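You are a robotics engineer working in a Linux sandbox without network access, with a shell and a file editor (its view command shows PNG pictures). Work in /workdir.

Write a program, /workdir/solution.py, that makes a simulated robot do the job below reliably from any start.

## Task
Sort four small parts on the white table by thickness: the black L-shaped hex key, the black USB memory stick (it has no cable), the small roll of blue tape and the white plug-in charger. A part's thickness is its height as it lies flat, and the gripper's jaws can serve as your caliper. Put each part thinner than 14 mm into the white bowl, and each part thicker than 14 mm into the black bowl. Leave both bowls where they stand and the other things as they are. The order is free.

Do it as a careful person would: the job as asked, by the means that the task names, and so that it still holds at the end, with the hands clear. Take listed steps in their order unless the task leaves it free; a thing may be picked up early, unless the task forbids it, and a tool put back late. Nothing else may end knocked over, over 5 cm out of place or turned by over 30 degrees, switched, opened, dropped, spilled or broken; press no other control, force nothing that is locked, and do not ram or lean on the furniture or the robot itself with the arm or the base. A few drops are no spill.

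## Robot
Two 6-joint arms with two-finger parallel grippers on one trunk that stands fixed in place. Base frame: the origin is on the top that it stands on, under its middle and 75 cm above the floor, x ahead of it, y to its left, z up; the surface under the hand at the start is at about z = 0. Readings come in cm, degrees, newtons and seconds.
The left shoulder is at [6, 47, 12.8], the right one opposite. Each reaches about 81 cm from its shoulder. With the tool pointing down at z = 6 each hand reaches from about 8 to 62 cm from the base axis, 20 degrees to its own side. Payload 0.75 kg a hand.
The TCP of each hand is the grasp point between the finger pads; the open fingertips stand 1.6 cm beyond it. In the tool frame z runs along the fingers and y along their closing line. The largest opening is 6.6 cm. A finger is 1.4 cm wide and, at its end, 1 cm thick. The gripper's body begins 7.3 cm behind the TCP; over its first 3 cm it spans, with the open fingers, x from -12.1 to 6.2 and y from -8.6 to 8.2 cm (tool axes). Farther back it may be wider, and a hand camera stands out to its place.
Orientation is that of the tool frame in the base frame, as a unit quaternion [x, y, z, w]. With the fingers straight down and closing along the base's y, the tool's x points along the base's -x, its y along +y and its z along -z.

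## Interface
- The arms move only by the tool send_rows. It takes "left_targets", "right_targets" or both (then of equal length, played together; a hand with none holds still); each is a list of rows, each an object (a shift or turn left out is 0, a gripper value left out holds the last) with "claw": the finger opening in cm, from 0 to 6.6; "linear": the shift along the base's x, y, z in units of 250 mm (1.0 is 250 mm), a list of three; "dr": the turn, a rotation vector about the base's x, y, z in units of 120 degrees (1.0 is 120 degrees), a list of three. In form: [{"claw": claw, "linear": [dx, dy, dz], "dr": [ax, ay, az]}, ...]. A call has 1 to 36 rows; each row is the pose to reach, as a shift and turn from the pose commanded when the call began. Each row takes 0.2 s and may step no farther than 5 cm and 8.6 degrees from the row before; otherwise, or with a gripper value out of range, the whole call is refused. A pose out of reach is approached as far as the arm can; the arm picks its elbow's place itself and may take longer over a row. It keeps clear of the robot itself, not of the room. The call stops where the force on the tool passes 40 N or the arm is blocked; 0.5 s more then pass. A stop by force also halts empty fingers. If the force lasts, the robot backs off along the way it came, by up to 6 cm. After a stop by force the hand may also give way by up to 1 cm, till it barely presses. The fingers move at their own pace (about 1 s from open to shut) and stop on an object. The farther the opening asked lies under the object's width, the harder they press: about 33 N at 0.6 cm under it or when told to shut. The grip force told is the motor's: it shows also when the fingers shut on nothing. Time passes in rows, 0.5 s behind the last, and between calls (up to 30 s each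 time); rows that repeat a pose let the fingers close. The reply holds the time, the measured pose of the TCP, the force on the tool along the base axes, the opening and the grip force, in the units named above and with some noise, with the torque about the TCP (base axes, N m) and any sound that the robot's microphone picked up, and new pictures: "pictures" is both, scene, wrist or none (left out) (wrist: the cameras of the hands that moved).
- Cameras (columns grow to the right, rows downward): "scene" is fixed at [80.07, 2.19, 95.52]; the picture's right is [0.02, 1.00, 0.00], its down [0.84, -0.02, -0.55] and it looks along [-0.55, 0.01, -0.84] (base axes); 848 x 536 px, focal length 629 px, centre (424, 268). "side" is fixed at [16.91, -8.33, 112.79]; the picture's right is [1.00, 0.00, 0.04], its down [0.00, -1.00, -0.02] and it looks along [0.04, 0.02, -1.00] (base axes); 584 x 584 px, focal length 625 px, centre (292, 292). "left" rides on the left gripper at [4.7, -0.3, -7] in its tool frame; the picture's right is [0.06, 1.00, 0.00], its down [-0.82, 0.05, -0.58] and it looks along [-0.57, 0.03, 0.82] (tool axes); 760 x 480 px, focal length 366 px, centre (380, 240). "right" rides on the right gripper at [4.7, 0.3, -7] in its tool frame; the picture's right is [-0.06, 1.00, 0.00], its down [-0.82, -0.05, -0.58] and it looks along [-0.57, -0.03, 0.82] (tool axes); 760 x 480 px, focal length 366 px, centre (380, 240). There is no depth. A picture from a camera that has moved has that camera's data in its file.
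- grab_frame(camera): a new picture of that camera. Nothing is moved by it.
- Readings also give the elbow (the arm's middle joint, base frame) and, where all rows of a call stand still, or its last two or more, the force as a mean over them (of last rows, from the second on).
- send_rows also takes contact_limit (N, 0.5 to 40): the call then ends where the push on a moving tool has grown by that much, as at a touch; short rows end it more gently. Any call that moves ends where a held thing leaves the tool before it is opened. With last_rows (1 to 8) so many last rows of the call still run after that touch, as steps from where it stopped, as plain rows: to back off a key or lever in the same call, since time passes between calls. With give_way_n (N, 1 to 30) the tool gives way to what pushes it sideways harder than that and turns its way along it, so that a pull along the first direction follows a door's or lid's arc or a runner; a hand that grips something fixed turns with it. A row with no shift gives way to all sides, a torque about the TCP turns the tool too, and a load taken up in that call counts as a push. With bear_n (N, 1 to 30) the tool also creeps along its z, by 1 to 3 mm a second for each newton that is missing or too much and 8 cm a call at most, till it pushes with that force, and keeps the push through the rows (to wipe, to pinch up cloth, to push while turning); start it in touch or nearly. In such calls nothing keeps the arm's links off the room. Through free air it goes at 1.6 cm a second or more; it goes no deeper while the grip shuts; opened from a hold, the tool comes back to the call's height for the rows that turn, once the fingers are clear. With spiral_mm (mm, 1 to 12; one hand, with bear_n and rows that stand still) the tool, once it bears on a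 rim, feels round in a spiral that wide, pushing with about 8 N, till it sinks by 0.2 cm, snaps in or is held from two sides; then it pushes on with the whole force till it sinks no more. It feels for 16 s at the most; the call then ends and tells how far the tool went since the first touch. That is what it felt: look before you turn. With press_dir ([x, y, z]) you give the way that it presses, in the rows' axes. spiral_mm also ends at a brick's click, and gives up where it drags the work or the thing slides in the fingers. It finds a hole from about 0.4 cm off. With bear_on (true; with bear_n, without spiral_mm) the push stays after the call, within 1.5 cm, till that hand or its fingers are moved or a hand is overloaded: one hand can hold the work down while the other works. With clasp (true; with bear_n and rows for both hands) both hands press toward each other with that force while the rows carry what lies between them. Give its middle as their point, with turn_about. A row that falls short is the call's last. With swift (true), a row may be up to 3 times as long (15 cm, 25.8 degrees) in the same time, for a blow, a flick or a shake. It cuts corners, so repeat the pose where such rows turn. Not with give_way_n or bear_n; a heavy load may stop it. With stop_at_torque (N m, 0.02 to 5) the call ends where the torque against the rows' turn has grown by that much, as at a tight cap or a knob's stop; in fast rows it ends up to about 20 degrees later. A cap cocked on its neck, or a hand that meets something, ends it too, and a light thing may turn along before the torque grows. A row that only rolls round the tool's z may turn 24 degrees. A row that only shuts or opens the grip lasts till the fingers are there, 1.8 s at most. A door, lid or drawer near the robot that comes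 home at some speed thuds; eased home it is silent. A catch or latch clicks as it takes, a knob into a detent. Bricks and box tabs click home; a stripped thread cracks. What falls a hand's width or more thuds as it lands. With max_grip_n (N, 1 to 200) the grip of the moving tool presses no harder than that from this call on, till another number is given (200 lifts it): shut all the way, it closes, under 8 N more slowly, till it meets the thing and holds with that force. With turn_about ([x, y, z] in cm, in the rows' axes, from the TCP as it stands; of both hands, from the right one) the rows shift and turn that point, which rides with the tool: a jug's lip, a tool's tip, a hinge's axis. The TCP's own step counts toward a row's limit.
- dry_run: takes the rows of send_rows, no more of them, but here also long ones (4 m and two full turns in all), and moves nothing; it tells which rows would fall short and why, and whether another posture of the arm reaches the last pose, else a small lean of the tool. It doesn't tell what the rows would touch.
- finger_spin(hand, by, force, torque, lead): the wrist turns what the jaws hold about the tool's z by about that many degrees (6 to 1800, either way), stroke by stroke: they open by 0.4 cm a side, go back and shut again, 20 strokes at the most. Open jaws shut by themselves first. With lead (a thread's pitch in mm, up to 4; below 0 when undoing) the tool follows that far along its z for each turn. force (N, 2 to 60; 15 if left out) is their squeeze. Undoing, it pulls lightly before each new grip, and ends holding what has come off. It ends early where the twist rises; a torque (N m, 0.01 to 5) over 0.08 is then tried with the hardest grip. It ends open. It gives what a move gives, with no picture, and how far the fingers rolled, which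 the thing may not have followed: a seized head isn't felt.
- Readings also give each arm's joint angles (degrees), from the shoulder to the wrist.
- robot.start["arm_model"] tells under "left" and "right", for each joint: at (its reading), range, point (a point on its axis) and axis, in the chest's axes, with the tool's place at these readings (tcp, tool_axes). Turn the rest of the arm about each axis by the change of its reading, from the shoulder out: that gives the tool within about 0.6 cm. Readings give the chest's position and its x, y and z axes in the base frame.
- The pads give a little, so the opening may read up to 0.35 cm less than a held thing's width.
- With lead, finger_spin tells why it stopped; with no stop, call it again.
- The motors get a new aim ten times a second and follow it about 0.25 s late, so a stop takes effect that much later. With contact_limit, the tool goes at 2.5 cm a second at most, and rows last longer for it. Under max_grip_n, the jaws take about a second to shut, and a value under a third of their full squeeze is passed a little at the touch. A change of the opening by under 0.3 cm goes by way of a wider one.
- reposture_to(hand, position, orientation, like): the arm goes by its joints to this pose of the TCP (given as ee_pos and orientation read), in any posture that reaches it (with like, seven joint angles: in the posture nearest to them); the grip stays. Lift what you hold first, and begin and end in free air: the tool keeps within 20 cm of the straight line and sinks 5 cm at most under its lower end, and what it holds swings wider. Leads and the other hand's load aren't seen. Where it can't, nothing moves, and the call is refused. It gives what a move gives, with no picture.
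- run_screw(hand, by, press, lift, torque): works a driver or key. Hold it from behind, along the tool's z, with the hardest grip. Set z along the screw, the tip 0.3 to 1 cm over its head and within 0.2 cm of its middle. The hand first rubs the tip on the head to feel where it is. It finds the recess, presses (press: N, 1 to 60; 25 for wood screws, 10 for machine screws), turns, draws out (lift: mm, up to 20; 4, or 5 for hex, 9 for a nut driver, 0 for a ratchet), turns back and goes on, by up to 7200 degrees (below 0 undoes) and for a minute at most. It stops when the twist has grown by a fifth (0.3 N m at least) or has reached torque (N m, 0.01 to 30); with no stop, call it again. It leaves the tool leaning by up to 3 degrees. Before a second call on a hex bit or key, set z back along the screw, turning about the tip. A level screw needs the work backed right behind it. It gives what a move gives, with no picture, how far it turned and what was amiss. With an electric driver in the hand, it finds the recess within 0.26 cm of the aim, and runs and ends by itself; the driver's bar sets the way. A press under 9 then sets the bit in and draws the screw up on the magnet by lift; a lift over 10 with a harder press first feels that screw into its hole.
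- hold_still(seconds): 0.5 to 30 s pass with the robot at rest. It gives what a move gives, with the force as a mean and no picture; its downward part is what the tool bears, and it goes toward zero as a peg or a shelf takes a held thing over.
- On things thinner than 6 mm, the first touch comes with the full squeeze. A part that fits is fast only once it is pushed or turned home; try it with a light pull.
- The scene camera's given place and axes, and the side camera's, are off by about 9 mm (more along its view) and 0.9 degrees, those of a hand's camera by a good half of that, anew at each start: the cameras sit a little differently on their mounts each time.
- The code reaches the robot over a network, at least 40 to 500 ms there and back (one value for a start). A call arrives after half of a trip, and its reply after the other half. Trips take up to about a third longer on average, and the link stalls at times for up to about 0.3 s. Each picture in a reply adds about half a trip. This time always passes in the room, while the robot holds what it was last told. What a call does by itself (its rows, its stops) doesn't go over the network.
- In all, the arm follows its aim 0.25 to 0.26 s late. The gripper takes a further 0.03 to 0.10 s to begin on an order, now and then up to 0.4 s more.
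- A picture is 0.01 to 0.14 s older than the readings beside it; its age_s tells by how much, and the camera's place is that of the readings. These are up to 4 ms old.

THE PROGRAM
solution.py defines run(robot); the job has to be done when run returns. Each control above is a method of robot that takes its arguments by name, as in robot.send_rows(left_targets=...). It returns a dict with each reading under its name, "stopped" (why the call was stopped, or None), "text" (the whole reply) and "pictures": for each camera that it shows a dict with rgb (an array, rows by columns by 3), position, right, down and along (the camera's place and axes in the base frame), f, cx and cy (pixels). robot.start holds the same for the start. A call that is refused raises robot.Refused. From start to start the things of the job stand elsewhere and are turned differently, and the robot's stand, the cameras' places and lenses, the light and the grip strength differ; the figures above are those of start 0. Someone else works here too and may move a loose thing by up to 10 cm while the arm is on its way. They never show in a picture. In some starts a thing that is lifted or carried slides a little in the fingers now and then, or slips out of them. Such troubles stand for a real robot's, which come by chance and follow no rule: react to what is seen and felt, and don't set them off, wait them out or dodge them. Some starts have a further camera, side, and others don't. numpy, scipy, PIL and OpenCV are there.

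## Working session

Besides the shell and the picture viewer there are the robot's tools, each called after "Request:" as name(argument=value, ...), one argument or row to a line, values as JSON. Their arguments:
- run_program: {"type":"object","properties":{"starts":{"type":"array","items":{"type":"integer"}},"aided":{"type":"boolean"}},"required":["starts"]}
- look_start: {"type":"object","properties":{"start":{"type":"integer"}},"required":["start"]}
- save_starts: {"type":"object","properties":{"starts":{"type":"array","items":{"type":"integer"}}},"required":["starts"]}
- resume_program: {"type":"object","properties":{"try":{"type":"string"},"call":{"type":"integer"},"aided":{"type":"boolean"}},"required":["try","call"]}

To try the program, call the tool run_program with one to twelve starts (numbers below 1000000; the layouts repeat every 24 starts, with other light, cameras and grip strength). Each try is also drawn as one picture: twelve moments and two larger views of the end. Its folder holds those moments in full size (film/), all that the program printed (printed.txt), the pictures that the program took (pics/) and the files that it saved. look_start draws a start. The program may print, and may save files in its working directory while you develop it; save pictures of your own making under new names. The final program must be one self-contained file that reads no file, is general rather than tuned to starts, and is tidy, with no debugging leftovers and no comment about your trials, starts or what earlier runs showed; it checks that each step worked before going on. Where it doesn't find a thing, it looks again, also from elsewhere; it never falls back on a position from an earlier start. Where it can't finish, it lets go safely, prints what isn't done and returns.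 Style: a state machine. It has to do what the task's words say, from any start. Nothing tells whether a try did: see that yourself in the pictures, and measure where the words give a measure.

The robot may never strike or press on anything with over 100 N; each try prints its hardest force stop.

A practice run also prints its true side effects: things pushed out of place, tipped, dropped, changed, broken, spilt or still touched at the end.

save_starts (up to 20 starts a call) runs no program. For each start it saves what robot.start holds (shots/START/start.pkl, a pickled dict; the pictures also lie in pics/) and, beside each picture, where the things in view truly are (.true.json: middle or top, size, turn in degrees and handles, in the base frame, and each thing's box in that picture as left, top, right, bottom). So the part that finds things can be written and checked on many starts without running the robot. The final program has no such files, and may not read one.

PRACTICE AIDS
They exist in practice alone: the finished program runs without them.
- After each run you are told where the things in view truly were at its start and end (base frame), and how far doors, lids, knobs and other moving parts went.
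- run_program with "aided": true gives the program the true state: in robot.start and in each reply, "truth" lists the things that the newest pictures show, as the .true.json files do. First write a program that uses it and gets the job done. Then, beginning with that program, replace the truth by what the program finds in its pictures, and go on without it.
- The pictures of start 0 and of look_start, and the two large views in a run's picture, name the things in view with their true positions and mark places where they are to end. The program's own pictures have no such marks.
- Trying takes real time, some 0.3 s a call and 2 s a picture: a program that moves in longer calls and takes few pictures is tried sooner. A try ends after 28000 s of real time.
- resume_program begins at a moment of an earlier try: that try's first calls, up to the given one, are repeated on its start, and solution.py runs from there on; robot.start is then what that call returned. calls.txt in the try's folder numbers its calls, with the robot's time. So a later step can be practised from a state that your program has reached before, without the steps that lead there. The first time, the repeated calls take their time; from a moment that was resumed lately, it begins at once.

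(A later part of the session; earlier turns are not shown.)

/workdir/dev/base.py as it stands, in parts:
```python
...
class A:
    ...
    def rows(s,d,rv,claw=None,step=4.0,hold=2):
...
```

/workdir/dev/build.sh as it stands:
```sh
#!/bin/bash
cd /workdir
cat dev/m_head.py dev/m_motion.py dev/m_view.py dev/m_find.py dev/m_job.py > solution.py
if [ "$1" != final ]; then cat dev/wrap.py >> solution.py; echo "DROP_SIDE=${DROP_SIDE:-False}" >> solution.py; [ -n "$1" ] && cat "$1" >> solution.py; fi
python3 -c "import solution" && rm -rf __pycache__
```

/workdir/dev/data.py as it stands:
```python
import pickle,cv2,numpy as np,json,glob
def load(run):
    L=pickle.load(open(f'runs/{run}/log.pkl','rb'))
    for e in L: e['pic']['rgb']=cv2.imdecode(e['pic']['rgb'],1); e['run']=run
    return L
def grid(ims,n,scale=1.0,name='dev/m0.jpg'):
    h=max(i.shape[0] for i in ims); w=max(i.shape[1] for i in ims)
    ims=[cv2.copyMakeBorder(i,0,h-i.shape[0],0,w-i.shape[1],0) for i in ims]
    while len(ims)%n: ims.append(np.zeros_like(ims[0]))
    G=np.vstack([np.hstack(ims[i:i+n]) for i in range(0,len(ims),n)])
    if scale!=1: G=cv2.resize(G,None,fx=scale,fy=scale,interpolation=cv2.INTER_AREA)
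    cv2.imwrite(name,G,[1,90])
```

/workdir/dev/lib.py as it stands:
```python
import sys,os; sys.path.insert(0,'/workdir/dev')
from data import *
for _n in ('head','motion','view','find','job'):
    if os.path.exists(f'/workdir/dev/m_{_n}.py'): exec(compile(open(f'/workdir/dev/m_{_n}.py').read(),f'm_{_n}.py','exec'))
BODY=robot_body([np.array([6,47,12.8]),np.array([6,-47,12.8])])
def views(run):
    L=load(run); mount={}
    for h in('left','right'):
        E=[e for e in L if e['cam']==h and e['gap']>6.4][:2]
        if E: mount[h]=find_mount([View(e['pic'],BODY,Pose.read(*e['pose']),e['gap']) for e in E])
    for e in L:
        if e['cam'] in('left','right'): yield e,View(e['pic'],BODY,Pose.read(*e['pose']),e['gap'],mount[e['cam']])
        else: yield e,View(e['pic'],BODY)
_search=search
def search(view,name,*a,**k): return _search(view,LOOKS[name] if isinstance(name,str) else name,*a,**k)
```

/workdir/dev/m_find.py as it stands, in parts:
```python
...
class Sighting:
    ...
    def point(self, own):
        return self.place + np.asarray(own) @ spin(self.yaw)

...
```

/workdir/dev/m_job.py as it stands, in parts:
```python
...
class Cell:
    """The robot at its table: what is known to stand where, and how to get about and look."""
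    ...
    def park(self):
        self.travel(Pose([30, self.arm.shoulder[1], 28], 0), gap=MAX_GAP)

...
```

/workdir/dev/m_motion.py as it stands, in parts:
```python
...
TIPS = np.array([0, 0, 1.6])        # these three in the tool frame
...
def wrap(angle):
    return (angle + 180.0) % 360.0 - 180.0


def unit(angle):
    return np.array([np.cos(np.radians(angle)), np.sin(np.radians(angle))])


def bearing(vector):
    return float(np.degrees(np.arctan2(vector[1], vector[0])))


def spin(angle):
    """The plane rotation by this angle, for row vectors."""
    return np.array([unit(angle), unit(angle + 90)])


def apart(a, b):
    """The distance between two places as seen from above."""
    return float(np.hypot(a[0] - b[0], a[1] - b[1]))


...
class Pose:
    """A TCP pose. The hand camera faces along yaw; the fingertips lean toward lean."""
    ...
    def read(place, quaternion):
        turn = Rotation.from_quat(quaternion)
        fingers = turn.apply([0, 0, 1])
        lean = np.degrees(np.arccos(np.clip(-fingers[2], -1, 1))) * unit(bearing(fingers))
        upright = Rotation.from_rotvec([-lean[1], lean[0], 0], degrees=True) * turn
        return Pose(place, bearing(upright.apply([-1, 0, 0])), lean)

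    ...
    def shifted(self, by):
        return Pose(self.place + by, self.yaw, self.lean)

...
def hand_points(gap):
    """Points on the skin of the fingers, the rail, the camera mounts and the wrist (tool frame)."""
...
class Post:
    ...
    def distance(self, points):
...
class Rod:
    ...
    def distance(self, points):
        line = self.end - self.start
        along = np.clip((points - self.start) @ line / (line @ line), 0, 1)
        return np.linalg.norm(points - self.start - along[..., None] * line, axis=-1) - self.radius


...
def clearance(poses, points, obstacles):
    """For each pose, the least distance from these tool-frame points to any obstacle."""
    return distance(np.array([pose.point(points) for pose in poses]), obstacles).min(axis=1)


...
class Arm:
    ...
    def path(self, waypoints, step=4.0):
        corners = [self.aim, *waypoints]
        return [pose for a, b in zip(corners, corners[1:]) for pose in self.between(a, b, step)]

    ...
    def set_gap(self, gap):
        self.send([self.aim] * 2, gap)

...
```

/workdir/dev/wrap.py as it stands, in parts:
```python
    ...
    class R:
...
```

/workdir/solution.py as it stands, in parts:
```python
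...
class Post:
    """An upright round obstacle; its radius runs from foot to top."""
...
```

Request:
run_program(
  starts=[19,20,3,12],
  aided=true,
)

```text
start 19: the program ran to its end; ended at 440 s after 326 calls; force stops 0; side effects: none; picture: runs/019_start19/film.png
truly, at the start (base frame, cm): usb stick middle [9.5, -11.1, 0.5], turned -9.0 degrees; cereal bowl middle [17.7, -22.2, 3.4], turned -94.0 degrees; usb charger middle [23.9, 18.4, 1.2], turned 163.0 degrees; takeout bowl middle [39.2, 10.0, 3.5], turned 83.0 degrees; insulating tape middle [10.6, 6.6, 1.0], turned -133.0 degrees; hex key middle [1.2, -16.9, 0.3], turned 163.0 degrees; banana middle [39.5, 24.2, 1.6]; onion middle [42.0, -20.0, 3.9], turned 10.0 degrees; chilli middle [35.9, 32.8, 0.9], turned 0.0 degrees; marker pen middle [21.0, -38.0, 0.9], turned 0.0 degrees; paper cup middle [56.0, -18.0, 5.6], turned 0.0 degrees; raisin bagel middle [36.0, 44.3, 1.9]; dinner plate middle [49.0, -40.0, 1.3], turned 0.0 degrees
truly, at the end (base frame, cm): usb stick middle [17.3, -22.5, 1.3], turned -114.0 degrees; cereal bowl middle [17.7, -22.2, 3.4], turned -94.0 degrees; usb charger middle [38.3, 10.8, 1.6], turned 135.0 degrees; takeout bowl middle [39.2, 10.0, 3.5], turned 83.0 degrees; insulating tape middle [38.8, 11.3, 3.8], turned -96.0 degrees; hex key middle [16.4, -21.9, 3.3], turned 80.0 degrees; raisin bagel middle [36.0, 44.3, 1.9]; potato middle [24.9, 55.9, 2.6], turned 70.0 degrees; marker pen middle [21.0, -38.0, 0.9], turned 0.0 degrees; chilli middle [35.9, 32.8, 0.9], turned 0.0 degrees; dinner plate middle [49.0, -40.0, 1.3], turned 0.0 degrees; banana middle [39.5, 24.2, 1.6]; onion middle [42.0, -20.0, 3.9], turned 10.0 degrees
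harness put charger at [12.7 36.9] d 2.1 angle -144
charger: 23 mm thick, for the black bowl
harness put tape at [5.1 3.3] d 1.2 angle -33
tape: 18 mm thick, for the black bowl
harness skips USB stick
USB stick: 9 mm thick, for the white bowl
harness skips hex key
hex key: 5 mm thick, for the white bowl
all four parts are sorted
cpu 71 pics 42

start 20: the program ran to its end; ended at 530 s after 421 calls; force stops 0; side effects: none; picture: runs/019_start20/film.png
truly, at the start (base frame, cm): usb stick middle [11.7, -0.8, 0.5], turned 112.0 degrees; cereal bowl middle [31.7, -14.0, 3.4], turned 0.0 degrees; usb charger middle [12.3, 21.8, 1.2], turned -9.0 degrees; takeout bowl middle [42.7, 6.5, 3.5], turned -62.0 degrees; insulating tape middle [19.6, 4.1, 1.0], turned -136.0 degrees; hex key middle [5.8, -20.6, 0.3], turned 130.0 degrees; onion middle [46.7, -20.0, 3.9], turned 10.0 degrees; banana middle [44.5, 24.2, 1.6]; chilli middle [40.9, 32.8, 0.9], turned 0.0 degrees; paper cup middle [60.7, -18.0, 5.6], turned 0.0 degrees; marker pen middle [25.7, -38.0, 0.9], turned 0.0 degrees; raisin bagel middle [41.0, 44.3, 1.9]; dinner plate middle [53.7, -40.0, 1.3], turned 0.0 degrees
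truly, at the end (base frame, cm): usb stick middle [31.6, -13.4, 1.3], turned 54.0 degrees; cereal bowl middle [31.7, -14.0, 3.4], turned 0.0 degrees; usb charger middle [42.5, 5.8, 1.6], turned -46.0 degrees; takeout bowl middle [42.7, 6.5, 3.5], turned -62.0 degrees; insulating tape middle [42.7, 6.4, 3.8], turned -113.0 degrees; hex key middle [8.2, -28.0, 0.3], turned 129.0 degrees; potato middle [29.9, 55.9, 2.6], turned 70.0 degrees; raisin bagel middle [41.0, 44.3, 1.9]; marker pen middle [25.7, -38.0, 0.9], turned 0.0 degrees; chilli middle [40.9, 32.8, 0.9], turned 0.0 degrees; wide usb plug middle [24.6, 68.8, 0.3], turned -140.0 degrees; dinner plate middle [53.7, -40.0, 1.3], turned 0.0 degrees; banana middle [44.5, 24.2, 1.6]; onion middle [46.7, -20.0, 3.9], turned 10.0 degrees
harness put charger at [ 8.8 35. ] d 2.4 angle -113
charger: 23 mm thick, for the black bowl
harness skips tape
tape: 19 mm thick, for the black bowl
harness skips USB stick
USB stick: 8 mm thick, for the white bowl
harness a move ended early: out of reach
harness put hex key at [  6.4 -34. ] d 3.0 angle 40
approach: a move ended early: stopped in row 10 (right hand): the arm was blocked (arm near the robot's body); the commanded pose is now the measured one
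approach: a move ended early: stopped in row 10 (right hand): the arm was blocked (arm near the robot's body); the commanded pose is now the measured one
straddle: a move ended early: out of reach
not done: hex key
cpu 57 pics 45

start 3: the program ran to its end; ended at 488 s after 381 calls; force stops 1, the hardest at 48 N; side effects: none; picture: runs/019_start3/film.png
truly, at the start (base frame, cm): usb stick middle [12.4, -19.0, 0.5], turned 71.0 degrees; cereal bowl middle [34.2, -29.0, 3.4], turned 59.0 degrees; usb charger middle [13.3, 5.2, 1.2], turned 19.0 degrees; takeout bowl middle [43.0, 7.8, 3.5], turned 14.0 degrees; insulating tape middle [24.2, 0.1, 1.0], turned -118.0 degrees; hex key middle [13.6, -27.7, 0.3], turned -150.0 degrees; raisin bagel middle [41.0, 44.3, 1.9]; potato middle [29.9, 55.9, 2.6], turned 70.0 degrees; marker pen middle [32.0, -41.6, 0.9], turned 0.0 degrees; chilli middle [40.9, 32.8, 0.9], turned 0.0 degrees; banana middle [44.5, 24.2, 1.6]; onion middle [53.0, -23.6, 3.9], turned 10.0 degrees; wide usb plug middle [24.6, 68.8, 0.3], turned -140.0 degrees; long usb cable middle [53.8, 77.0, 0.2]; dinner plate middle [60.0, -43.6, 1.3], turned 0.0 degrees
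truly, at the end (base frame, cm): usb stick middle [34.7, -28.9, 1.3], turned 33.0 degrees; cereal bowl middle [34.2, -29.0, 3.4], turned 59.0 degrees; usb charger middle [43.4, 7.2, 1.6], turned -48.0 degrees; takeout bowl middle [43.0, 7.8, 3.5], turned 14.0 degrees; insulating tape middle [43.4, 8.0, 3.8], turned -94.0 degrees; hex key middle [11.5, -31.1, 0.3], turned -151.0 degrees; potato middle [29.9, 55.9, 2.6], turned 70.0 degrees; marker pen middle [32.0, -41.6, 0.9], turned 0.0 degrees; raisin bagel middle [41.0, 44.3, 1.9]; chilli middle [40.9, 32.8, 0.9], turned 0.0 degrees; wide usb plug middle [24.6, 68.8, 0.3], turned -140.0 degrees; banana middle [44.5, 24.2, 1.6]; dinner plate middle [60.0, -43.6, 1.3], turned 0.0 degrees; onion middle [53.0, -23.6, 3.9], turned 10.0 degrees
harness put charger at [5.7 2.1] d 1.2 angle 3
charger: 24 mm thick, for the black bowl
harness skips tape
tape: 19 mm thick, for the black bowl
harness put USB stick at [ 4. -6.] d 2.3 angle 129
approach: a move ended early: out of reach
USB stick: 9 mm thick, for the white bowl
harness put hex key at [  9.9 -35. ] d 2.6 angle 139
approach: a move ended early: out of reach
approach: a move ended early: stopped in row 2 (right hand): the force on the tool passed its limit at 48 N (the readings are from after the stop) (hand on the robot's body); the commanded pose is now the measured one
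approach: a move ended early: stopped in row 10 (right hand): the arm was blocked (arm near the robot's body); the commanded pose is now the measured one
not done: hex key
cpu 65 pics 51

start 12: the program ran to its end; ended at 348 s after 275 calls; force stops 0; side effects: none; picture: runs/019_start12/film.png
truly, at the start (base frame, cm): usb stick middle [22.2, -12.9, 0.5], turned -62.0 degrees; cereal bowl middle [44.0, -15.2, 3.4], turned -3.0 degrees; usb charger middle [22.6, 10.5, 1.2], turned 15.0 degrees; takeout bowl middle [47.3, 10.2, 3.5], turned -165.0 degrees; insulating tape middle [27.0, -0.2, 1.0], turned -1.0 degrees; hex key middle [35.4, -29.5, 0.3], turned 111.0 degrees; marker pen middle [37.8, -38.0, 0.9], turned 0.0 degrees; banana middle [44.5, 24.2, 1.6]; onion middle [58.8, -20.0, 3.9], turned 10.0 degrees; chilli middle [40.9, 32.8, 0.9], turned 0.0 degrees; dinner plate middle [65.8, -40.0, 1.3], turned 0.0 degrees; paper cup middle [72.8, -18.0, 5.6], turned 0.0 degrees
truly, at the end (base frame, cm): usb stick middle [43.4, -15.1, 1.3], turned -136.0 degrees; cereal bowl middle [44.0, -15.2, 3.4], turned -3.0 degrees; usb charger middle [48.2, 9.2, 1.6], turned -43.0 degrees; takeout bowl middle [47.3, 10.2, 3.5], turned -165.0 degrees; insulating tape middle [47.9, 9.6, 3.8], turned -7.0 degrees; hex key middle [44.5, -17.1, 3.2], turned 42.0 degrees; potato middle [29.9, 55.9, 2.6], turned 70.0 degrees; marker pen middle [37.8, -38.0, 0.9], turned 0.0 degrees; raisin bagel middle [41.0, 44.3, 1.9]; chilli middle [40.9, 32.8, 0.9], turned 0.0 degrees; wide usb plug middle [24.6, 68.8, 0.3], turned -140.0 degrees; banana middle [44.5, 24.2, 1.6]
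truly, parts that move: clamp jaw slides from -27 (shut) to 30 (open) mm: -0.8 at the start, -0.8 to -0.8 on the way, -0.8 at the end; clamp release lever turns from 0 (shut) to 20 (open) degrees: -0 at the start, -0 to -0 on the way, -0 at the end
harness the fingertips met nothing
harness put charger at [6.6 2.9] d 2.3 angle -9
charger: 24 mm thick, for the black bowl
harness put tape at [ 7.1 -0.3] d 2.2 angle 2
tape: 18 mm thick, for the black bowl
harness skips USB stick
USB stick: 9 mm thick, for the white bowl
harness skips hex key
hex key: 5 mm thick, for the white bowl
all four parts are sorted
cpu 46 pics 40
```

```bash
cd /workdir && grep -A200 "^FIND hex key" runs/019_start3/trace.txt | awk '/^APPROACH/{f=1} f' | cut -c1-175 | head -60
```

```text
APPROACH hex key #311 t396
      #312 t399 r [9.45, -38.25, 17.17] g2.90 F[1.0, 7.0, 2.0] 
      #dry: right hand would fall short: row 15 (row 15: the arm would meet the robot's body; short by 1.8 cm and 0.0 degrees; no clear posture reaches the last pose from h
      #dry: right hand would fall short: row 16 (row 16: the arm would meet the robot's body; short by 1.4 cm and 0.0 degrees; no clear posture reaches the last pose from h
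      #315 t401 r [9.45, -38.27, 17.15] g2.09 F[1.0, 0.0, 0.0] 
      #dry: right hand would fall short: row 15 (row 15: the arm would meet the robot's body; short by 1.8 cm and 0.0 degrees; no clear posture reaches the last pose from h
      #dry: right hand would fall short: row 16 (row 16: the arm would meet the robot's body; short by 1.3 cm and 0.0 degrees; no clear posture reaches the last pose from h
      #318 t402 r [9.41, -38.28, 17.15] g2.87 F[4.0, 5.0, 6.0] 
      #dry: right hand would fall short: row 13, 14, 15 (row 13: the arm would meet the robot's body; short by 0.5 cm and 0.0 degrees; no clear posture reaches the last pos
      #320 t404 r [9.44, -38.33, 17.12] g2.11 F[-1.0, 5.0, 4.0] 
      #dry: right hand would fall short: row 16 (row 16: the arm would meet the robot's body; short by 1.3 cm and 0.0 degrees; no clear posture reaches the last pose from h
      #322 t405 r [9.46, -38.35, 17.11] g2.91 F[0.0, 6.0, 3.0] 
      #324 t410 r [13.82, -33.26, 16.92] g6.61 F[-7.0, -8.0, -8.0] 
      #325 t412 r [14.27, -32.84, 10.1] g6.61 F[2.0, 2.0, 8.0] 
    p41 track dark: [0.97 s1.00 d[0.4, -0.5]]
      #327 t413 r [12.95, -34.2, 9.34] g2.90 F[8.0, 9.0, 2.0] 
  SETBACK a move ended early: out of reach
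RECOVER hex key #327 t413
      #328 t414 r [12.93, -34.22, 9.33] g2.90 F[7.0, 8.0, 2.0] 
      #329 t416 r [12.77, -34.41, 15.53] g2.90 F[-0.0, -0.0, -10.0] 
CHOOSE hex key #329 t416
FIND hex key #329 t416
      #331 t421 r [9.16, -38.48, 16.22] g6.59 F[4.0, 7.0, 7.0] 
      #332 t422 r [8.99, -38.75, 16.18] g6.59 F[-1.0, 4.0, 5.0] 
    p42 wrist hex key: [L0 0.86 s1.00 e[0.7, 1.3]] [L0 0.73 s1.00 e[1.5, 1.8]]
APPROACH hex key #333 t422
      #334 t426 r [8.97, -38.81, 16.15] g2.89 F[0.0, 1.0, 3.0] 
      #336 t428 r [11.2, -33.81, 9.49] g6.59 F[0.0, -1.0, 26.0] 
    p43 track dark: [0.99 s0.97 d[-0.2, -0.2]]
      #338 t429 r [11.61, -34.04, 9.21] g5.64 F[5.0, 12.0, -7.0] stopped in row 2 (right hand): the force on the tool passed its limit at 48 N (the readings are from after the
  SETBACK a move ended early: stopped in row 2 (right hand): the force on the tool passed its limit at 48 N (the readings are from after the stop) (hand on the robot's body); 
RECOVER hex key #338 t429
      #339 t431 r [11.71, -34.1, 9.23] g5.62 F[5.0, 6.0, -6.0] 
      #340 t432 r [11.59, -34.35, 15.68] g5.62 F[-0.0, 2.0, -10.0] 
CHOOSE hex key #340 t432
FIND hex key #340 t432
      #342 t435 r [8.94, -38.31, 16.25] g6.58 F[0.0, 9.0, 4.0] 
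    p44 wrist hex key: [L0 0.84 s1.00 e[0.7, 1.4]] [L1 0.72 s1.00 e[2.8, -2.8]]
APPROACH hex key #343 t435
      #344 t438 r [8.85, -38.36, 16.18] g2.91 F[3.0, 5.0, 4.0] 
      #dry: right hand would fall short: row 14, 15 (row 14: the arm would meet the robot's body; short by 0.9 cm and 0.0 degrees; no clear posture reaches the last pose fr
      #347 t441 r [11.21, -34.09, 13.38] g6.61 F[-1.0, 0.0, -9.0] stopped in row 10 (right hand): the arm was blocked (arm near the robot's body); the commanded pose is now th
  SETBACK a move ended early: stopped in row 10 (right hand): the arm was blocked (arm near the robot's body); the commanded pose is now the measured one
RECOVER hex key #347 t441
      #348 t442 r [11.2, -34.09, 13.48] g6.61 F[1.0, 2.0, -9.0] 
      #349 t443 r [11.22, -34.06, 16.07] g6.61 F[-1.0, 1.0, -9.0] 
CHOOSE hex key #349 t443
FIND hex key #349 t443
      #351 t446 r [9.21, -37.66, 16.61] g6.61 F[5.0, 7.0, 5.0] 
    p45 wrist hex key: [L0 0.90 s1.00 e[0.5, 1.1]] [L1 0.70 s1.00 e[2.8, -2.7]]
APPROACH hex key #352 t446
      #353 t450 r [9.19, -37.79, 16.53] g2.28 F[0.0, 5.0, 2.0] 
      #355 t452 r [12.59, -33.68, 9.64] g6.60 F[-1.0, -1.0, 8.0] 
    p46 track dark: [1.00 s0.90 d[-0.2, -0.3]]
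      #357 t454 r [13.05, -32.8, 5.26] g2.28 F[1.0, -0.0, 8.0] 
    p47 track dark: [0.99 s0.78 d[0.1, 0.1]]
    grasp right pt[-3.5, 0.0] roll-3 tilt(0, 0) gap2.3 cost1.3
DRAG hex key #358 t454
      #359 t456 r [13.03, -32.9, 5.15] g0.02 F[3.0, 0.0, 3.0] 
      #360 t456 r [13.04, -32.84, 4.57] g0.02 F[1.0, 1.0, 8.0] 
```

```bash
cd /workdir && grep -A200 "^FIND hex key" runs/019_start20/trace.txt | awk '/^APPROACH/{f=1} f' | cut -c1-150 | head -50
```

```text
APPROACH hex key #266 t351
      #267 t354 r [6.32, -33.6, 15.65] g2.88 F[-1.0, 9.0, 2.0] 
      #dry: right hand would fall short: row 14, 15 (row 14: the arm would meet the robot's body; short by 1.9 cm and 0.0 degrees; no clear posture re
      #dry: right hand would fall short: row 15, 16, 17 (row 15: the arm would meet the robot's body; short by 2.1 cm and 0.0 degrees; no clear postur
      #270 t355 r [6.32, -33.62, 15.64] g2.09 F[-2.0, 7.0, 2.0] 
      #dry: right hand would fall short: row 14, 15 (row 14: the arm would meet the robot's body; short by 1.8 cm and 0.0 degrees; no clear posture re
      #272 t357 r [6.32, -33.64, 15.63] g2.87 F[-2.0, 6.0, 2.0] 
      #274 t359 r [5.58, -33.84, 13.28] g6.56 F[-2.0, 3.0, -9.0] stopped in row 10 (right hand): the arm was blocked (arm near the robot's body); the 
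  SETBACK a move ended early: stopped in row 10 (right hand): the arm was blocked (arm near the robot's body); the commanded pose is now the measured 
RECOVER hex key #274 t359
      #275 t360 r [5.58, -33.83, 13.39] g6.56 F[-2.0, 3.0, -8.0] 
      #276 t362 r [5.6, -33.7, 16.0] g6.56 F[-1.0, 2.0, -9.0] 
CHOOSE hex key #276 t362
FIND hex key #276 t362
      #278 t364 r [5.92, -36.81, 16.65] g6.56 F[-2.0, 8.0, 6.0] 
    p36 wrist hex key: [L0 1.00 s1.00 e[-0.2, -1.2]] [L1 1.00 s1.00 e[0.0, -1.5]]
APPROACH hex key #279 t364
      #280 t367 r [5.88, -36.85, 16.64] g2.86 F[2.0, 8.0, 6.0] 
      #dry: right hand would fall short: row 15 (row 15: the arm would meet the robot's body; short by 0.5 cm and 0.0 degrees; another posture of the 
      #282 t369 r [5.97, -36.85, 16.64] g2.04 F[-3.0, 5.0, 4.0] 
      #284 t371 r [6.05, -33.24, 13.96] g6.59 F[1.0, 2.0, -10.0] stopped in row 10 (right hand): the arm was blocked (arm near the robot's body); the 
  SETBACK a move ended early: stopped in row 10 (right hand): the arm was blocked (arm near the robot's body); the commanded pose is now the measured 
RECOVER hex key #284 t371
      #285 t372 r [6.04, -33.19, 14.03] g6.59 F[1.0, 4.0, -9.0] 
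      #286 t374 r [6.06, -33.16, 15.95] g6.59 F[1.0, 2.0, -9.0] 
CHOOSE hex key #286 t374
FIND hex key #286 t374
      #288 t376 r [6.03, -37.01, 16.55] g6.59 F[-2.0, 11.0, 4.0] 
    p37 wrist hex key: [L0 1.00 s1.00 e[-0.1, -1.2]] [L1 1.00 s1.00 e[0.2, -1.6]]
APPROACH hex key #289 t376
      #290 t379 r [6.08, -37.06, 16.51] g2.90 F[3.0, 8.0, 3.0] 
      #292 t382 r [5.25, -32.19, 9.65] g6.61 F[2.0, -3.0, 8.0] 
    p38 track dark: [1.00 s0.91 d[0.2, 0.2]]
      #294 t384 r [4.58, -30.89, 5.07] g2.91 F[1.0, -0.0, 9.0] 
    p39 track dark: [1.00 s0.61 d[0.1, 0.2]]
    p39 wrist hex key: [L0 1.00 s0.60 e[0.3, -1.1]] [L1 0.96 s0.66 e[0.1, -0.8]]
    grasp right pt[2.5, 0.0] roll33 tilt(0, 0) gap2.8 cost0.3
STRADDLE hex key #295 t384
      #296 t386 r [4.63, -30.95, 4.54] g2.91 F[-2.0, -1.0, 9.0] 
      #297 t387 r [4.74, -30.88, 3.82] g2.91 F[-1.0, -1.0, 9.0] 
      #298 t388 r [4.83, -30.96, 3.18] g2.91 F[-2.0, -0.0, 9.0] 
      #299 t389 r [4.81, -30.82, 2.42] g2.91 F[1.0, -0.0, 9.0] 
      #300 t390 r [4.77, -30.88, 2.14] g2.91 F[2.0, 0.0, 8.0] 
      #301 t392 r [4.75, -30.93, 2.06] g2.91 F[2.0, -0.0, 10.0] 
      #302 t393 r [4.75, -30.96, 2.04] g2.91 F[2.0, -1.0, 7.0] 
      #303 t394 r [4.75, -30.98, 2.03] g2.91 F[2.0, -1.0, 7.0] 
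      #304 t395 r [4.72, -31.0, 1.99] g2.91 F[1.0, 0.0, 8.0] 
      #305 t396 r [4.72, -31.02, 1.98] g2.91 F[1.0, -3.0, 6.0] 
      #306 t397 r [4.72, -31.04, 1.96] g2.91 F[1.0, -2.0, 6.0] 
      #307 t398 r [4.72, -31.05, 1.95] g2.91 F[0.0, -2.0, 5.0] 
```

```bash
cd /workdir && ls runs/019_start3 runs/019_start3/film; sed -n '334,348p' runs/019_start3/calls.txt | cut -c1-200; cat > /tmp/a.py <<'E'
import sys; sys.path.insert(0,'/workdir/dev')
from lib import *
for run,ii in (('019_start3',(40,41,42,43,44,45,46,47)),('019_start20',(35,36,37,38,39))):
    L=load(run)
    for i in ii:
        e=L[i]; P=Pose.read(*e['pose']); sh=np.array([6,-47,12.8]); hd=bearing(P.place[:2]-sh[:2])
        pts=hand_points(e['gap']); d=distance(P.point(pts),BODY)
        print(run,i,P.place.round(1),'r %.1f roll %.0f'%(apart(P.place,sh),wrap(P.yaw-hd)),'lean',(P.lean@spin(-hd)).round(),'gap %.1f room %.1f'%(e['gap'],d.min()),pts[d.argmin()])
E
OMP_NUM_THREADS=1 python3 /tmp/a.py; python3 - <<'E'
import pickle
st=pickle.load(open('/workdir/shots/3/start.pkl','rb'))
m=st['arm_model']['right']
for k,v in m.items(): print(k,v)
E
```

```text
runs/019_start3:
calls.txt
film
film.png
log.pkl
pics
printed.txt
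solution.py
trace.txt

runs/019_start3/film:
00_0s.png
01_21s.png
02_47s.png
03_76s.png
04_100s.png
05_127s.png
06_175s.png
07_219s.png
08_274s.png
09_338s.png
10_421s.png
11_488s.png
334 425.7 s send_rows
335 425.8 s dry_run
336 428.0 s send_rows
337 428.1 s grab_frame
338 429.3 s send_rows
339 430.8 s send_rows
340 432.4 s send_rows
341 432.6 s dry_run
342 434.8 s send_rows
343 434.8 s grab_frame
344 438.2 s send_rows
345 438.3 s dry_run
346 438.5 s dry_run
347 441.0 s send_rows
348 442.0 s send_rows
019_start3 40 [  9.4 -38.2  17.2] r 9.5 roll -0 lean [-2.  0.] gap 6.6 room 5.2 [ 0.5   -3.285  1.6  ]
019_start3 41 [ 14.3 -32.8  10.1] r 16.4 roll 150 lean [-20.  11.] gap 6.6 room 6.9 [-0.5    3.605  1.6  ]
019_start3 42 [  9.  -38.8  16.2] r 8.8 roll -1 lean [-1. -0.] gap 6.6 room 4.4 [ 0.5   -3.295  1.6  ]
019_start3 43 [ 11.2 -33.8   9.5] r 14.2 roll -39 lean [-1.  0.] gap 6.6 room 4.1 [ 3.  -8.6 -7.5]
019_start3 44 [  8.9 -38.3  16.2] r 9.2 roll -1 lean [ 0. -0.] gap 6.6 room 4.7 [ 1.4  -3.29 -2.5 ]
019_start3 45 [  9.2 -37.7  16.6] r 9.9 roll 0 lean [1. 1.] gap 6.6 room 5.5 [ 1.4   -3.305 -2.5  ]
019_start3 46 [ 12.6 -33.7   9.6] r 14.9 roll -3 lean [1. 0.] gap 6.6 room 4.3 [ 6.2 -1.2 -7. ]
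019_start3 47 [ 13.  -32.8   5.3] r 15.9 roll -3 lean [1. 0.] gap 2.3 room 4.0 [ 6.2 -1.2 -7. ]
019_start20 35 [  6.2 -33.5  15.7] r 13.5 roll -1 lean [-2. -0.] gap 6.6 room 6.8 [ 6.2 -1.2 -7. ]
019_start20 36 [  5.9 -36.8  16.6] r 10.2 roll 0 lean [ 0. -1.] gap 6.6 room 5.8 [ 1.4   3.28 -2.5 ]
019_start20 37 [  6.  -37.   16.6] r 10.0 roll 1 lean [ 0. -1.] gap 6.6 room 5.5 [ 1.4    3.295 -2.5  ]
019_start20 38 [  5.2 -32.2   9.6] r 14.8 roll 36 lean [2. 0.] gap 6.6 room 4.8 [ 3.   8.6 -7.5]
019_start20 39 [  4.6 -30.9   5.1] r 16.2 roll 33 lean [1. 0.] gap 2.9 room 4.5 [ 6.2  1.2 -7. ]
at [36.29, -11.75, 0.0, 90.55, -0.02, 101.79, 36.11]
range [[-175.0, 175.0], [-104.0, 70.0], [0.0, 0.0], [2.0, 178.0], [-175.0, 175.0], [-105.0, 126.0], [-175.0, 175.0]]
point [[6.0, -47.0, -4.8], [6.0, -47.0, 0.0], [6.0, -47.0, 0.0], [5.77, -47.17, 30.59], [21.59, -35.55, 34.47], [29.49, -29.75, 36.42], [29.41, -29.81, 25.94]]
axis [[0.0, 0.0, 1.0], [-0.5919, 0.806, 0.0], [0.0, 0.0, 0.0], [-0.5919, 0.806, 0.0], [0.7907, 0.5806, 0.1943], [-0.5918, 0.8061, -0.0003], [-0.0081, -0.0063, -0.9999]]
slides [False, False, False, False, False, False, False]
tcp [29.34, -29.87, 16.44]
tool_axes [[-1.0, -0.0022, 0.0073], [-0.0023, 1.0, -0.0063], [-0.0073, -0.0063, -1.0]]
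```

```bash
cd /workdir && cat dev/x_dry.py dev/an_dry2.py; ls runs/01[0-2]*; python3 - <<'E'
import cv2
im=cv2.imread('/workdir/runs/019_start3/film/10_421s.png'); print(im.shape)
a=cv2.imread('/workdir/shots/3/pics/000_scene.png')
c=cv2.resize(a[60:280,60:280],None,fx=2.4,fy=2.4,interpolation=cv2.INTER_CUBIC)
c=(255*(c/255.)**.55).astype('uint8')
im=(255*(im/255.)**.7).astype('uint8')
im=cv2.resize(im,None,fx=528/im.shape[0],fy=528/im.shape[0])
import numpy as np
cv2.imwrite('/workdir/dev/m0.jpg',np.hstack([c,im]))
E
```

```text
def run(robot):
    c=Cell(robot); c.arm=a=c.arms[0]; c.park()
    out=[]
    for gap in (5.0,0.0):
      a.set_gap(gap)
      for b in (-30,0,40,80):
        for rel in (0,45,90,135,180,-135,-90,-45):
            for lean in (0,15,30):
                def P(r,z=-0.3):
                    p=Pose(np.zeros(3),b+rel,-lean*unit(b))
                    return p.shifted(np.r_[r*unit(b),z]-p.point(TIPS))
                if abs(a.roll(P(12)))>150: continue
                rs=np.arange(19,6.9,-0.5)
                pre=a.path([P(20,12),P(20)],step=12.0)
                pre=pre[::-1][::len(pre)//10+1][::-1]
                poses=pre+[P(r) for r in rs]
                try: t=robot.dry_run(**a.rows(poses,gap))['text']
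                except robot.Refused as e: t='REF '+str(e)
                out.append((b,rel,lean,gap,len(pre),t))
    _pk.dump(out,open('dry.pkl','wb'))
from lib import *
import re,pickle
D=pickle.load(open(sys.argv[1],'rb'))
rs=np.arange(19,6.9,-0.5)
last=None; R=[]
for h,roll,lean,gap,n,t in D:
    m=re.search(r'row (\d+): ([^;]*)',t)
    if m:
        k=int(m.group(1))-1-n; r=rs[k]+.5 if k>=0 else 99; why=m.group(2)[-8:]
    else: r=7; why='free'
    p=Pose(np.zeros(3),h+roll,-lean*unit(h)); p=p.shifted(np.r_[r*unit(h),-.3]-p.point(TIPS))
    cl=clearance([p],hand_points(gap),BODY)[0]
    if why=="t's body" and r<99: R.append((p,gap))
    if len(sys.argv)>2: continue
    if last!=(h,roll): print(); print('g%.0f'%gap,h,roll,end=': ')
    last=(h,roll); print('r%.1f cl%.1f%s'%(r,cl,'' if why=="t's body" else ' '+why[:4]) if r<99 else '-',end=' | ')
runs/010_start4:
calls.txt
dry.pkl
film.png
printed.txt
solution.py

runs/011_start4:
calls.txt
dry.pkl
film.png
printed.txt
solution.py

runs/012_start4:
calls.txt
film.png
printed.txt
solution.py
(400, 640, 3)
```

View /workdir/dev/m0.jpg

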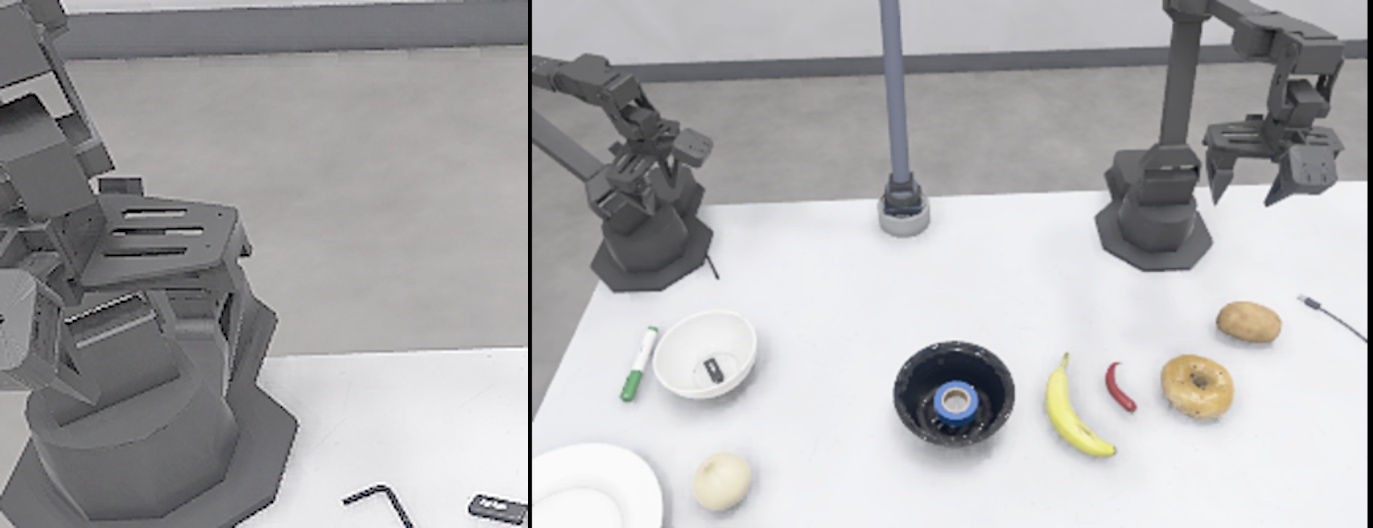

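```bash
cd /workdir && cat > dev/x_dry2.py <<'E'

def run(robot):
    c=Cell(robot); c.arm=a=c.arms[0]; c.park()
    out=[]
    for gap in (6.6,2.8):
      a.set_gap(gap)
      for b in (-40,):
        for z in (1.5,5,9.5,13,16):
          for roll in (0,20,40,60,90,120,150,-40,-90):
            for lean in (0,-24,20):
                if lean and (z>10 or roll<0): continue
                def P(r,z=z): return Pose(np.r_[a.shoulder[:2]+r*unit(b),z],b+roll,lean*unit(b))
                rs=np.arange(20.5,7.9,-0.5)
                pre=a.path([P(24,18),P(22)],step=12.0)
                pre=pre[::-1][::len(pre)//9+1][::-1]
                poses=pre+[P(r) for r in rs]
                try: t=robot.dry_run(**a.rows(poses,gap))['text']
                except robot.Refused as e: t='REF '+str(e)
                out.append((b,z,roll,lean,gap,len(pre),t))
    _pk.dump(out,open('dry.pkl','wb'))
E
dev/build.sh dev/x_dry2.py
cat > dev/an_dry3.py <<'E'
from lib import *
import re,pickle
D=pickle.load(open(sys.argv[1],'rb')); rs=np.arange(20.5,7.9,-0.5); sh=np.array([6,47.]); R=[]; last=None
for b,z,roll,lean,gap,n,t in D:
    m=re.search(r'row (\d+): ([^;]*)',t)
    if m:
        k=int(m.group(1))-1-n; r=rs[k]+.25 if k>=0 else 99; why=m.group(2)[-8:]
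    else: r=8; why='free'
    p=Pose(np.r_[sh+r*unit(b),z],b+roll,lean*unit(b)); cl=clearance([p],hand_points(gap),BODY)[0]
    if why=="t's body" and r<99: R.append((p,gap))
    if len(sys.argv)>2: continue
    out='%d:%.0f(%.1f)%s'%(roll,r,cl,'' if why=="t's body" else why[:4]) if r<99 else '%d:-'%roll
    globals().setdefault('T',{}).setdefault((gap,lean,z),[]).append(out)
if len(sys.argv)<=2:
    for k in sorted(T): print(k,' '.join(T[k]))
E
```

```text
(no output)
```

Request:
run_program(
  starts=[3],
  aided=true,
)

```text
start 3: the program ran to its end; ended at 19 s after 177 calls; force stops 0; side effects: none; picture: runs/020_start3/film.png
truly, at the start (base frame, cm): usb stick middle [12.4, -19.0, 0.5], turned 71.0 degrees; cereal bowl middle [34.2, -29.0, 3.4], turned 59.0 degrees; usb charger middle [13.3, 5.2, 1.2], turned 19.0 degrees; takeout bowl middle [43.0, 7.8, 3.5], turned 14.0 degrees; insulating tape middle [24.2, 0.1, 1.0], turned -118.0 degrees; hex key middle [13.6, -27.7, 0.3], turned -150.0 degrees; raisin bagel middle [41.0, 44.3, 1.9]; potato middle [29.9, 55.9, 2.6], turned 70.0 degrees; marker pen middle [32.0, -41.6, 0.9], turned 0.0 degrees; chilli middle [40.9, 32.8, 0.9], turned 0.0 degrees; banana middle [44.5, 24.2, 1.6]; onion middle [53.0, -23.6, 3.9], turned 10.0 degrees; wide usb plug middle [24.6, 68.8, 0.3], turned -140.0 degrees; long usb cable middle [53.8, 77.0, 0.2]; dinner plate middle [60.0, -43.6, 1.3], turned 0.0 degrees
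truly, at the end (base frame, cm): usb stick middle [12.4, -19.0, 0.5], turned 71.0 degrees; cereal bowl middle [34.2, -29.0, 3.4], turned 59.0 degrees; usb charger middle [13.3, 5.2, 1.2], turned 19.0 degrees; takeout bowl middle [43.0, 7.8, 3.5], turned 14.0 degrees; insulating tape middle [24.2, 0.1, 1.0], turned -118.0 degrees; hex key middle [13.6, -27.7, 0.3], turned -150.0 degrees; potato middle [29.9, 55.9, 2.6], turned 70.0 degrees; raisin bagel middle [41.0, 44.3, 1.9]; marker pen middle [32.0, -41.6, 0.9], turned 0.0 degrees; chilli middle [40.9, 32.8, 0.9], turned 0.0 degrees; wide usb plug middle [24.6, 68.8, 0.3], turned -140.0 degrees; onion middle [53.0, -23.6, 3.9], turned 10.0 degrees; banana middle [44.5, 24.2, 1.6]; dinner plate middle [60.0, -43.6, 1.3], turned 0.0 degrees
```

```bash
cd /workdir && python3 dev/an_dry3.py runs/020_start3/dry.pkl
```

```text
(2.8, -24, 1.5) 0:12(1.2) 20:13(1.2) 40:14(1.8) 60:14(2.0) 90:14(2.1) 120:15(2.5) 150:13(1.5)
(2.8, -24, 5) 0:13(3.2) 20:13(3.4) 40:14(3.6) 60:14(3.8) 90:14(3.8) 120:14(3.8) 150:13(2.8)
(2.8, -24, 9.5) 0:12(3.7) 20:12(3.2) 40:12(2.8) 60:11(2.0) 90:11(1.6) 120:11(2.0) 150:12(3.0)
(2.8, 0, 1.5) 0:14(1.1) 20:15(2.1) 40:16(2.6) 60:17(1.5) 90:18(2.2) 120:16(0.5) 150:15(-0.5) -40:16(2.6) -90:16(0.1)
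(2.8, 0, 5) 0:13(1.7) 20:14(2.7) 40:15(3.5) 60:16(2.2) 90:15(1.8) 120:16(2.2) 150:14(-0.5) -40:15(3.5) -90:15(1.8)
(2.8, 0, 9.5) 0:12(2.0) 20:13(2.5) 40:13(3.1) 60:14(1.1) 90:14(1.1) 120:14(1.1) 150:13(1.0) -40:13(3.1) -90:14(1.1)
(2.8, 0, 13) 0:8(2.4)free 20:8(1.8)free 40:8(0.8)free 60:8(0.3)free 90:8(0.7)free 120:8(0.3)free 150:8(1.3)free -40:8(0.8)free -90:8(0.7)free
(2.8, 0, 16) 0:8(3.1)free 20:8(2.5)free 40:8(1.8)free 60:8(1.3)free 90:8(1.5)free 120:8(1.3)free 150:8(2.1)free -40:8(1.8)free -90:8(1.5)free
(2.8, 20, 1.5) 0:20(4.4) 20:20(3.9) 40:21(3.9) 60:- 90:- 120:21(2.0) 150:-
(2.8, 20, 5) 0:14(0.5) 20:16(1.1) 40:17(1.7) 60:18(-0.0) 90:17(0.1) 120:18(-0.0) 150:18(-0.3)
(2.8, 20, 9.5) 0:12(-1.1) 20:12(-0.7) 40:13(0.4) 60:13(-1.8) 90:13(-2.0) 120:13(-1.8) 150:15(-1.1)
(6.6, -24, 1.5) 0:12(1.1) 20:13(1.0) 40:15(1.9) 60:16(2.1) 90:16(1.9) 120:16(2.1) 150:13(0.9)
(6.6, -24, 5) 0:12(3.2) 20:13(3.5) 40:15(4.1) 60:16(4.4) 90:16(4.6) 120:16(4.4) 150:14(3.2)
(6.6, -24, 9.5) 0:11(3.7) 20:11(2.1) 40:10(0.2) 60:10(0.3) 90:11(0.4) 120:11(0.4) 150:11(1.6)
(6.6, 0, 1.5) 0:14(0.6) 20:15(2.1) 40:17(3.5) 60:18(2.5) 90:18(2.2) 120:18(2.0) 150:15(-0.5) -40:17(3.1) -90:17(1.7)
(6.6, 0, 5) 0:12(1.3) 20:14(2.7) 40:16(4.0) 60:17(3.6) 90:17(3.8) 120:17(3.6) 150:14(-0.5) -40:15(3.6) -90:17(3.8)
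(6.6, 0, 9.5) 0:12(1.6) 20:13(2.5) 40:14(3.9) 60:15(2.5) 90:16(3.1) 120:15(2.5) 150:13(1.0) -40:14(3.5) -90:16(3.1)
(6.6, 0, 13) 0:8(2.7)free 20:8(1.8)free 40:8(0.5)free 60:9(-0.4) 90:9(0.1) 120:9(-0.4) 150:8(1.3)free -40:8(0.5)free -90:9(0.1)
(6.6, 0, 16) 0:8(3.7)free 20:8(2.5)free 40:8(1.2)free 60:8(-0.0)free 90:8(-0.4)free 120:8(-0.0)free 150:8(1.9)free -40:8(1.2)free -90:8(-0.4)free
(6.6, 20, 1.5) 0:20(4.4) 20:20(3.9) 40:21(3.9) 60:- 90:- 120:21(2.0) 150:-
(6.6, 20, 5) 0:14(0.5) 20:16(1.1) 40:18(2.6) 60:19(1.4) 90:19(1.1) 120:19(1.4) 150:18(-0.3)
(6.6, 20, 9.5) 0:11(-1.3) 20:12(-0.7) 40:14(1.2) 60:15(-0.4) 90:16(0.0) 120:15(-0.8) 150:15(-1.1)
```

```bash
cd /workdir && head -c 600 <(python3 -c "
import pickle
for r in ('010','011'):
    D=pickle.load(open('runs/%s_start4/dry.pkl'%r,'rb')); print(r,len(D),D[0][:5],sorted({d[0] for d in D}))"); tail -22 runs/010_start4/solution.py | head -22; cat > /tmp/fit.py <<'E'
import sys; sys.path.insert(0,'/workdir/dev'); sys.argv=['x','runs/020_start3/dry.pkl','q']
exec(open('/workdir/dev/an_dry3.py').read())
R=[(p,g) for p,g in R if not(p.place[2]<2 and p.lean@unit(-40)>5)]
P=np.array([p.point(hand_points(g)) for p,g in R]); sh=np.array([6,47.])
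best=[]
for r in np.arange(10,12.1,.25):
  for h in np.arange(7,10.6,.5):
    for r1 in (4,5,6,7):
      for r2 in (3,4,5,6):
        d=distance(P,[Post(sh,r,r,h),Post(sh,r1,r2,17.)]).min(1); best.append((np.sqrt(np.mean((d-.3)**2)),r,h,r1,r2,np.percentile(d,[0,10,50,90,100]).round(1)))
for b in sorted(best,key=lambda b:b[0])[:5]: print(b)
_,r,h,r1,r2,_=min(best,key=lambda b:b[0]); d=distance(P,[Post(sh,r,r,h),Post(sh,r1,r2,17.)]).min(1)
for (p,g),x in zip(R,d):
    if abs(x-.3)>.9: print('z%.1f g%.1f roll%.0f lean%.0f r%.1f: %.1f'%(p.place[2],g,p.yaw+40,p.lean@unit(-40),apart(p.place,sh),x))
E
OMP_NUM_THREADS=1 python3 /tmp/fit.py
```

```text
010 84 (20, 0, 0, 2.2, 7) [20, 50, 80, 105]
011 63 (20, 0, 0, 2.2, 7) [20, 50, 80]

import re
def run(robot):
    c=Cell(robot); c.arm=a=c.arms[1]; c.park()
    out=[]
    for heading in (20,50,80,105):
        for roll in (0,45,-45,90,-90,135,-135):
            for lean in (0,15,30):
              for gap in (2.2,):
                def P(r,z=-0.3):
                    yaw=heading+roll
                    p=Pose(np.zeros(3),yaw,-lean*unit(heading))
                    return p.shifted(np.r_[a.shoulder[:2]+r*unit(heading),z]-p.point(TIPS))
                rs=np.arange(19,8.9,-0.5)
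                pre=a.path([P(22,12),P(22)],step=12.0)
                pre=pre[::-1][::len(pre)//14+1][::-1]
                poses=pre+[P(r) for r in rs]
                try: t=robot.dry_run(**a.rows(poses,gap))['text']
                except robot.Refused as e: t='REF '+str(e)
                out.append((heading,roll,lean,gap,len(pre),t))
    _pk.dump(out,open('dry.pkl','wb'))
    print(out[0],out[5])
(np.float64(0.40055959684008574), np.float64(11.5), np.float64(8.5), 5, 3, array([-0.9, -0.3,  0.3,  0.7,  1.2]))
(np.float64(0.4026925549487252), np.float64(11.5), np.float64(8.5), 4, 3, array([-0.9, -0.3,  0.3,  0.7,  1.3]))
(np.float64(0.4047193970476579), np.float64(11.5), np.float64(8.5), 6, 3, array([-1. , -0.3,  0.3,  0.6,  1.1]))
(np.float64(0.4130076398958976), np.float64(11.5), np.float64(8.0), 6, 3, array([-1. , -0.2,  0.3,  0.7,  1.4]))
(np.float64(0.4133465859072139), np.float64(11.5), np.float64(8.0), 5, 3, array([-0.9, -0.2,  0.3,  0.8,  1.4]))
z9.5 g2.8 roll60 lean20 r13.3: -0.9
z9.5 g2.8 roll90 lean20 r13.3: -0.8
z9.5 g2.8 roll120 lean20 r13.3: -0.9
```

```bash
cd /workdir && cat > dev/x_dry3.py <<'E'

def run(robot):
    c=Cell(robot); c.arm=a=c.arms[0]; c.park()
    out=[]
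    for gap in (6.6,2.8):
      a.set_gap(gap)
      for b in (0,45,90,110):
        for z in (1.5,5,9.5,16,29):
          for rel in (0,45,90,180,-90,-45):
            for lean in (0,-24):
                if lean and z>10: continue
                def P(r,z=z): return Pose(np.r_[r*unit(b),z],b+rel,lean*unit(b))
                if abs(a.roll(P(12)))>150: continue
                rs=np.arange(19.5,1.9,-0.7)
                pre=a.path([P(22,max(z,16)),P(21)],step=12.0)
                pre=pre[::-1][::len(pre)//9+1][::-1]
                poses=pre+[P(r) for r in rs]
                try: t=robot.dry_run(**a.rows(poses,gap))['text']
                except robot.Refused as e: t='REF '+str(e)
                out.append((b,z,rel,lean,gap,len(pre),t))
    _pk.dump(out,open('dry.pkl','wb'))
E
dev/build.sh dev/x_dry3.py
cat > /tmp/fit2.py <<'E'
import sys; sys.path.insert(0,'/workdir/dev')
from lib import *
import re
sh=np.array([6,-47.]); rs=np.arange(19,8.9,-0.5); out={}
for heading,roll,lean,gap,n,t in pickle.load(open('runs/010_start4/dry.pkl','rb')):
    m=re.search(r'row (\d+): ([^;]*)',t)
    if not m or "body" not in m.group(2): continue
    k=int(m.group(1))-1-n
    if k<0: continue
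    p=Pose(np.zeros(3),heading+roll,-lean*unit(heading)); p=p.shifted(np.r_[sh+(rs[k]+.25)*unit(heading),-.3]-p.point(TIPS))
    out.setdefault(heading,[]).append(clearance([p],hand_points(6.6),[Post(sh,11.5,11.5,8.5)])[0])
for h in out: print(h,np.round(out[h],1))
E
python3 /tmp/fit2.py
```

```text
20 [-0.2  0.7 -1.1  0.3  0.9 -0.  -0.  -0.1 -1.   0.3  0.9  0.1  0.3  0.4
  0.1 -0.  -0.1 -1.   0.3  0.9  0.4]
50 [-0.2  0.7 -0.7 -0.  -0.1 -1.   0.3  0.9 -0.   0.   0.4  0.1  0.3  0.4
  0.1 -0.5 -0.1 -1. ]
80 [-0.2 -0.3 -1.6 -0.  -0.1 -1.  -0.5 -0.6 -1.   0.  -0.6 -0.9  0.3 -0.1
 -0.9 -0.  -0.1 -0.5]
105 [-0.2  0.3 -1.6  0.3  0.4 -0.5 -0.  -0.1 -1.   0.3  0.4 -0.4  0.3  0.4
 -0. ]
```

Request:
run_program(
  starts=[3],
  aided=true,
)

```text
start 3: the program ran to its end; ended at 32 s after 323 calls; force stops 0; side effects: none; picture: runs/021_start3/film.png
truly, at the start (base frame, cm): usb stick middle [12.4, -19.0, 0.5], turned 71.0 degrees; cereal bowl middle [34.2, -29.0, 3.4], turned 59.0 degrees; usb charger middle [13.3, 5.2, 1.2], turned 19.0 degrees; takeout bowl middle [43.0, 7.8, 3.5], turned 14.0 degrees; insulating tape middle [24.2, 0.1, 1.0], turned -118.0 degrees; hex key middle [13.6, -27.7, 0.3], turned -150.0 degrees; raisin bagel middle [41.0, 44.3, 1.9]; potato middle [29.9, 55.9, 2.6], turned 70.0 degrees; marker pen middle [32.0, -41.6, 0.9], turned 0.0 degrees; chilli middle [40.9, 32.8, 0.9], turned 0.0 degrees; banana middle [44.5, 24.2, 1.6]; onion middle [53.0, -23.6, 3.9], turned 10.0 degrees; wide usb plug middle [24.6, 68.8, 0.3], turned -140.0 degrees; long usb cable middle [53.8, 77.0, 0.2]; dinner plate middle [60.0, -43.6, 1.3], turned 0.0 degrees
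truly, at the end (base frame, cm): usb stick middle [12.4, -19.0, 0.5], turned 71.0 degrees; cereal bowl middle [34.2, -29.0, 3.4], turned 59.0 degrees; usb charger middle [13.3, 5.2, 1.2], turned 19.0 degrees; takeout bowl middle [43.0, 7.8, 3.5], turned 14.0 degrees; insulating tape middle [24.2, 0.1, 1.0], turned -118.0 degrees; hex key middle [13.6, -27.7, 0.3], turned -150.0 degrees; potato middle [29.9, 55.9, 2.6], turned 70.0 degrees; raisin bagel middle [41.0, 44.3, 1.9]; marker pen middle [32.0, -41.6, 0.9], turned 0.0 degrees; chilli middle [40.9, 32.8, 0.9], turned 0.0 degrees; wide usb plug middle [24.6, 68.8, 0.3], turned -140.0 degrees; onion middle [53.0, -23.6, 3.9], turned 10.0 degrees; banana middle [44.5, 24.2, 1.6]; dinner plate middle [60.0, -43.6, 1.3], turned 0.0 degrees
```

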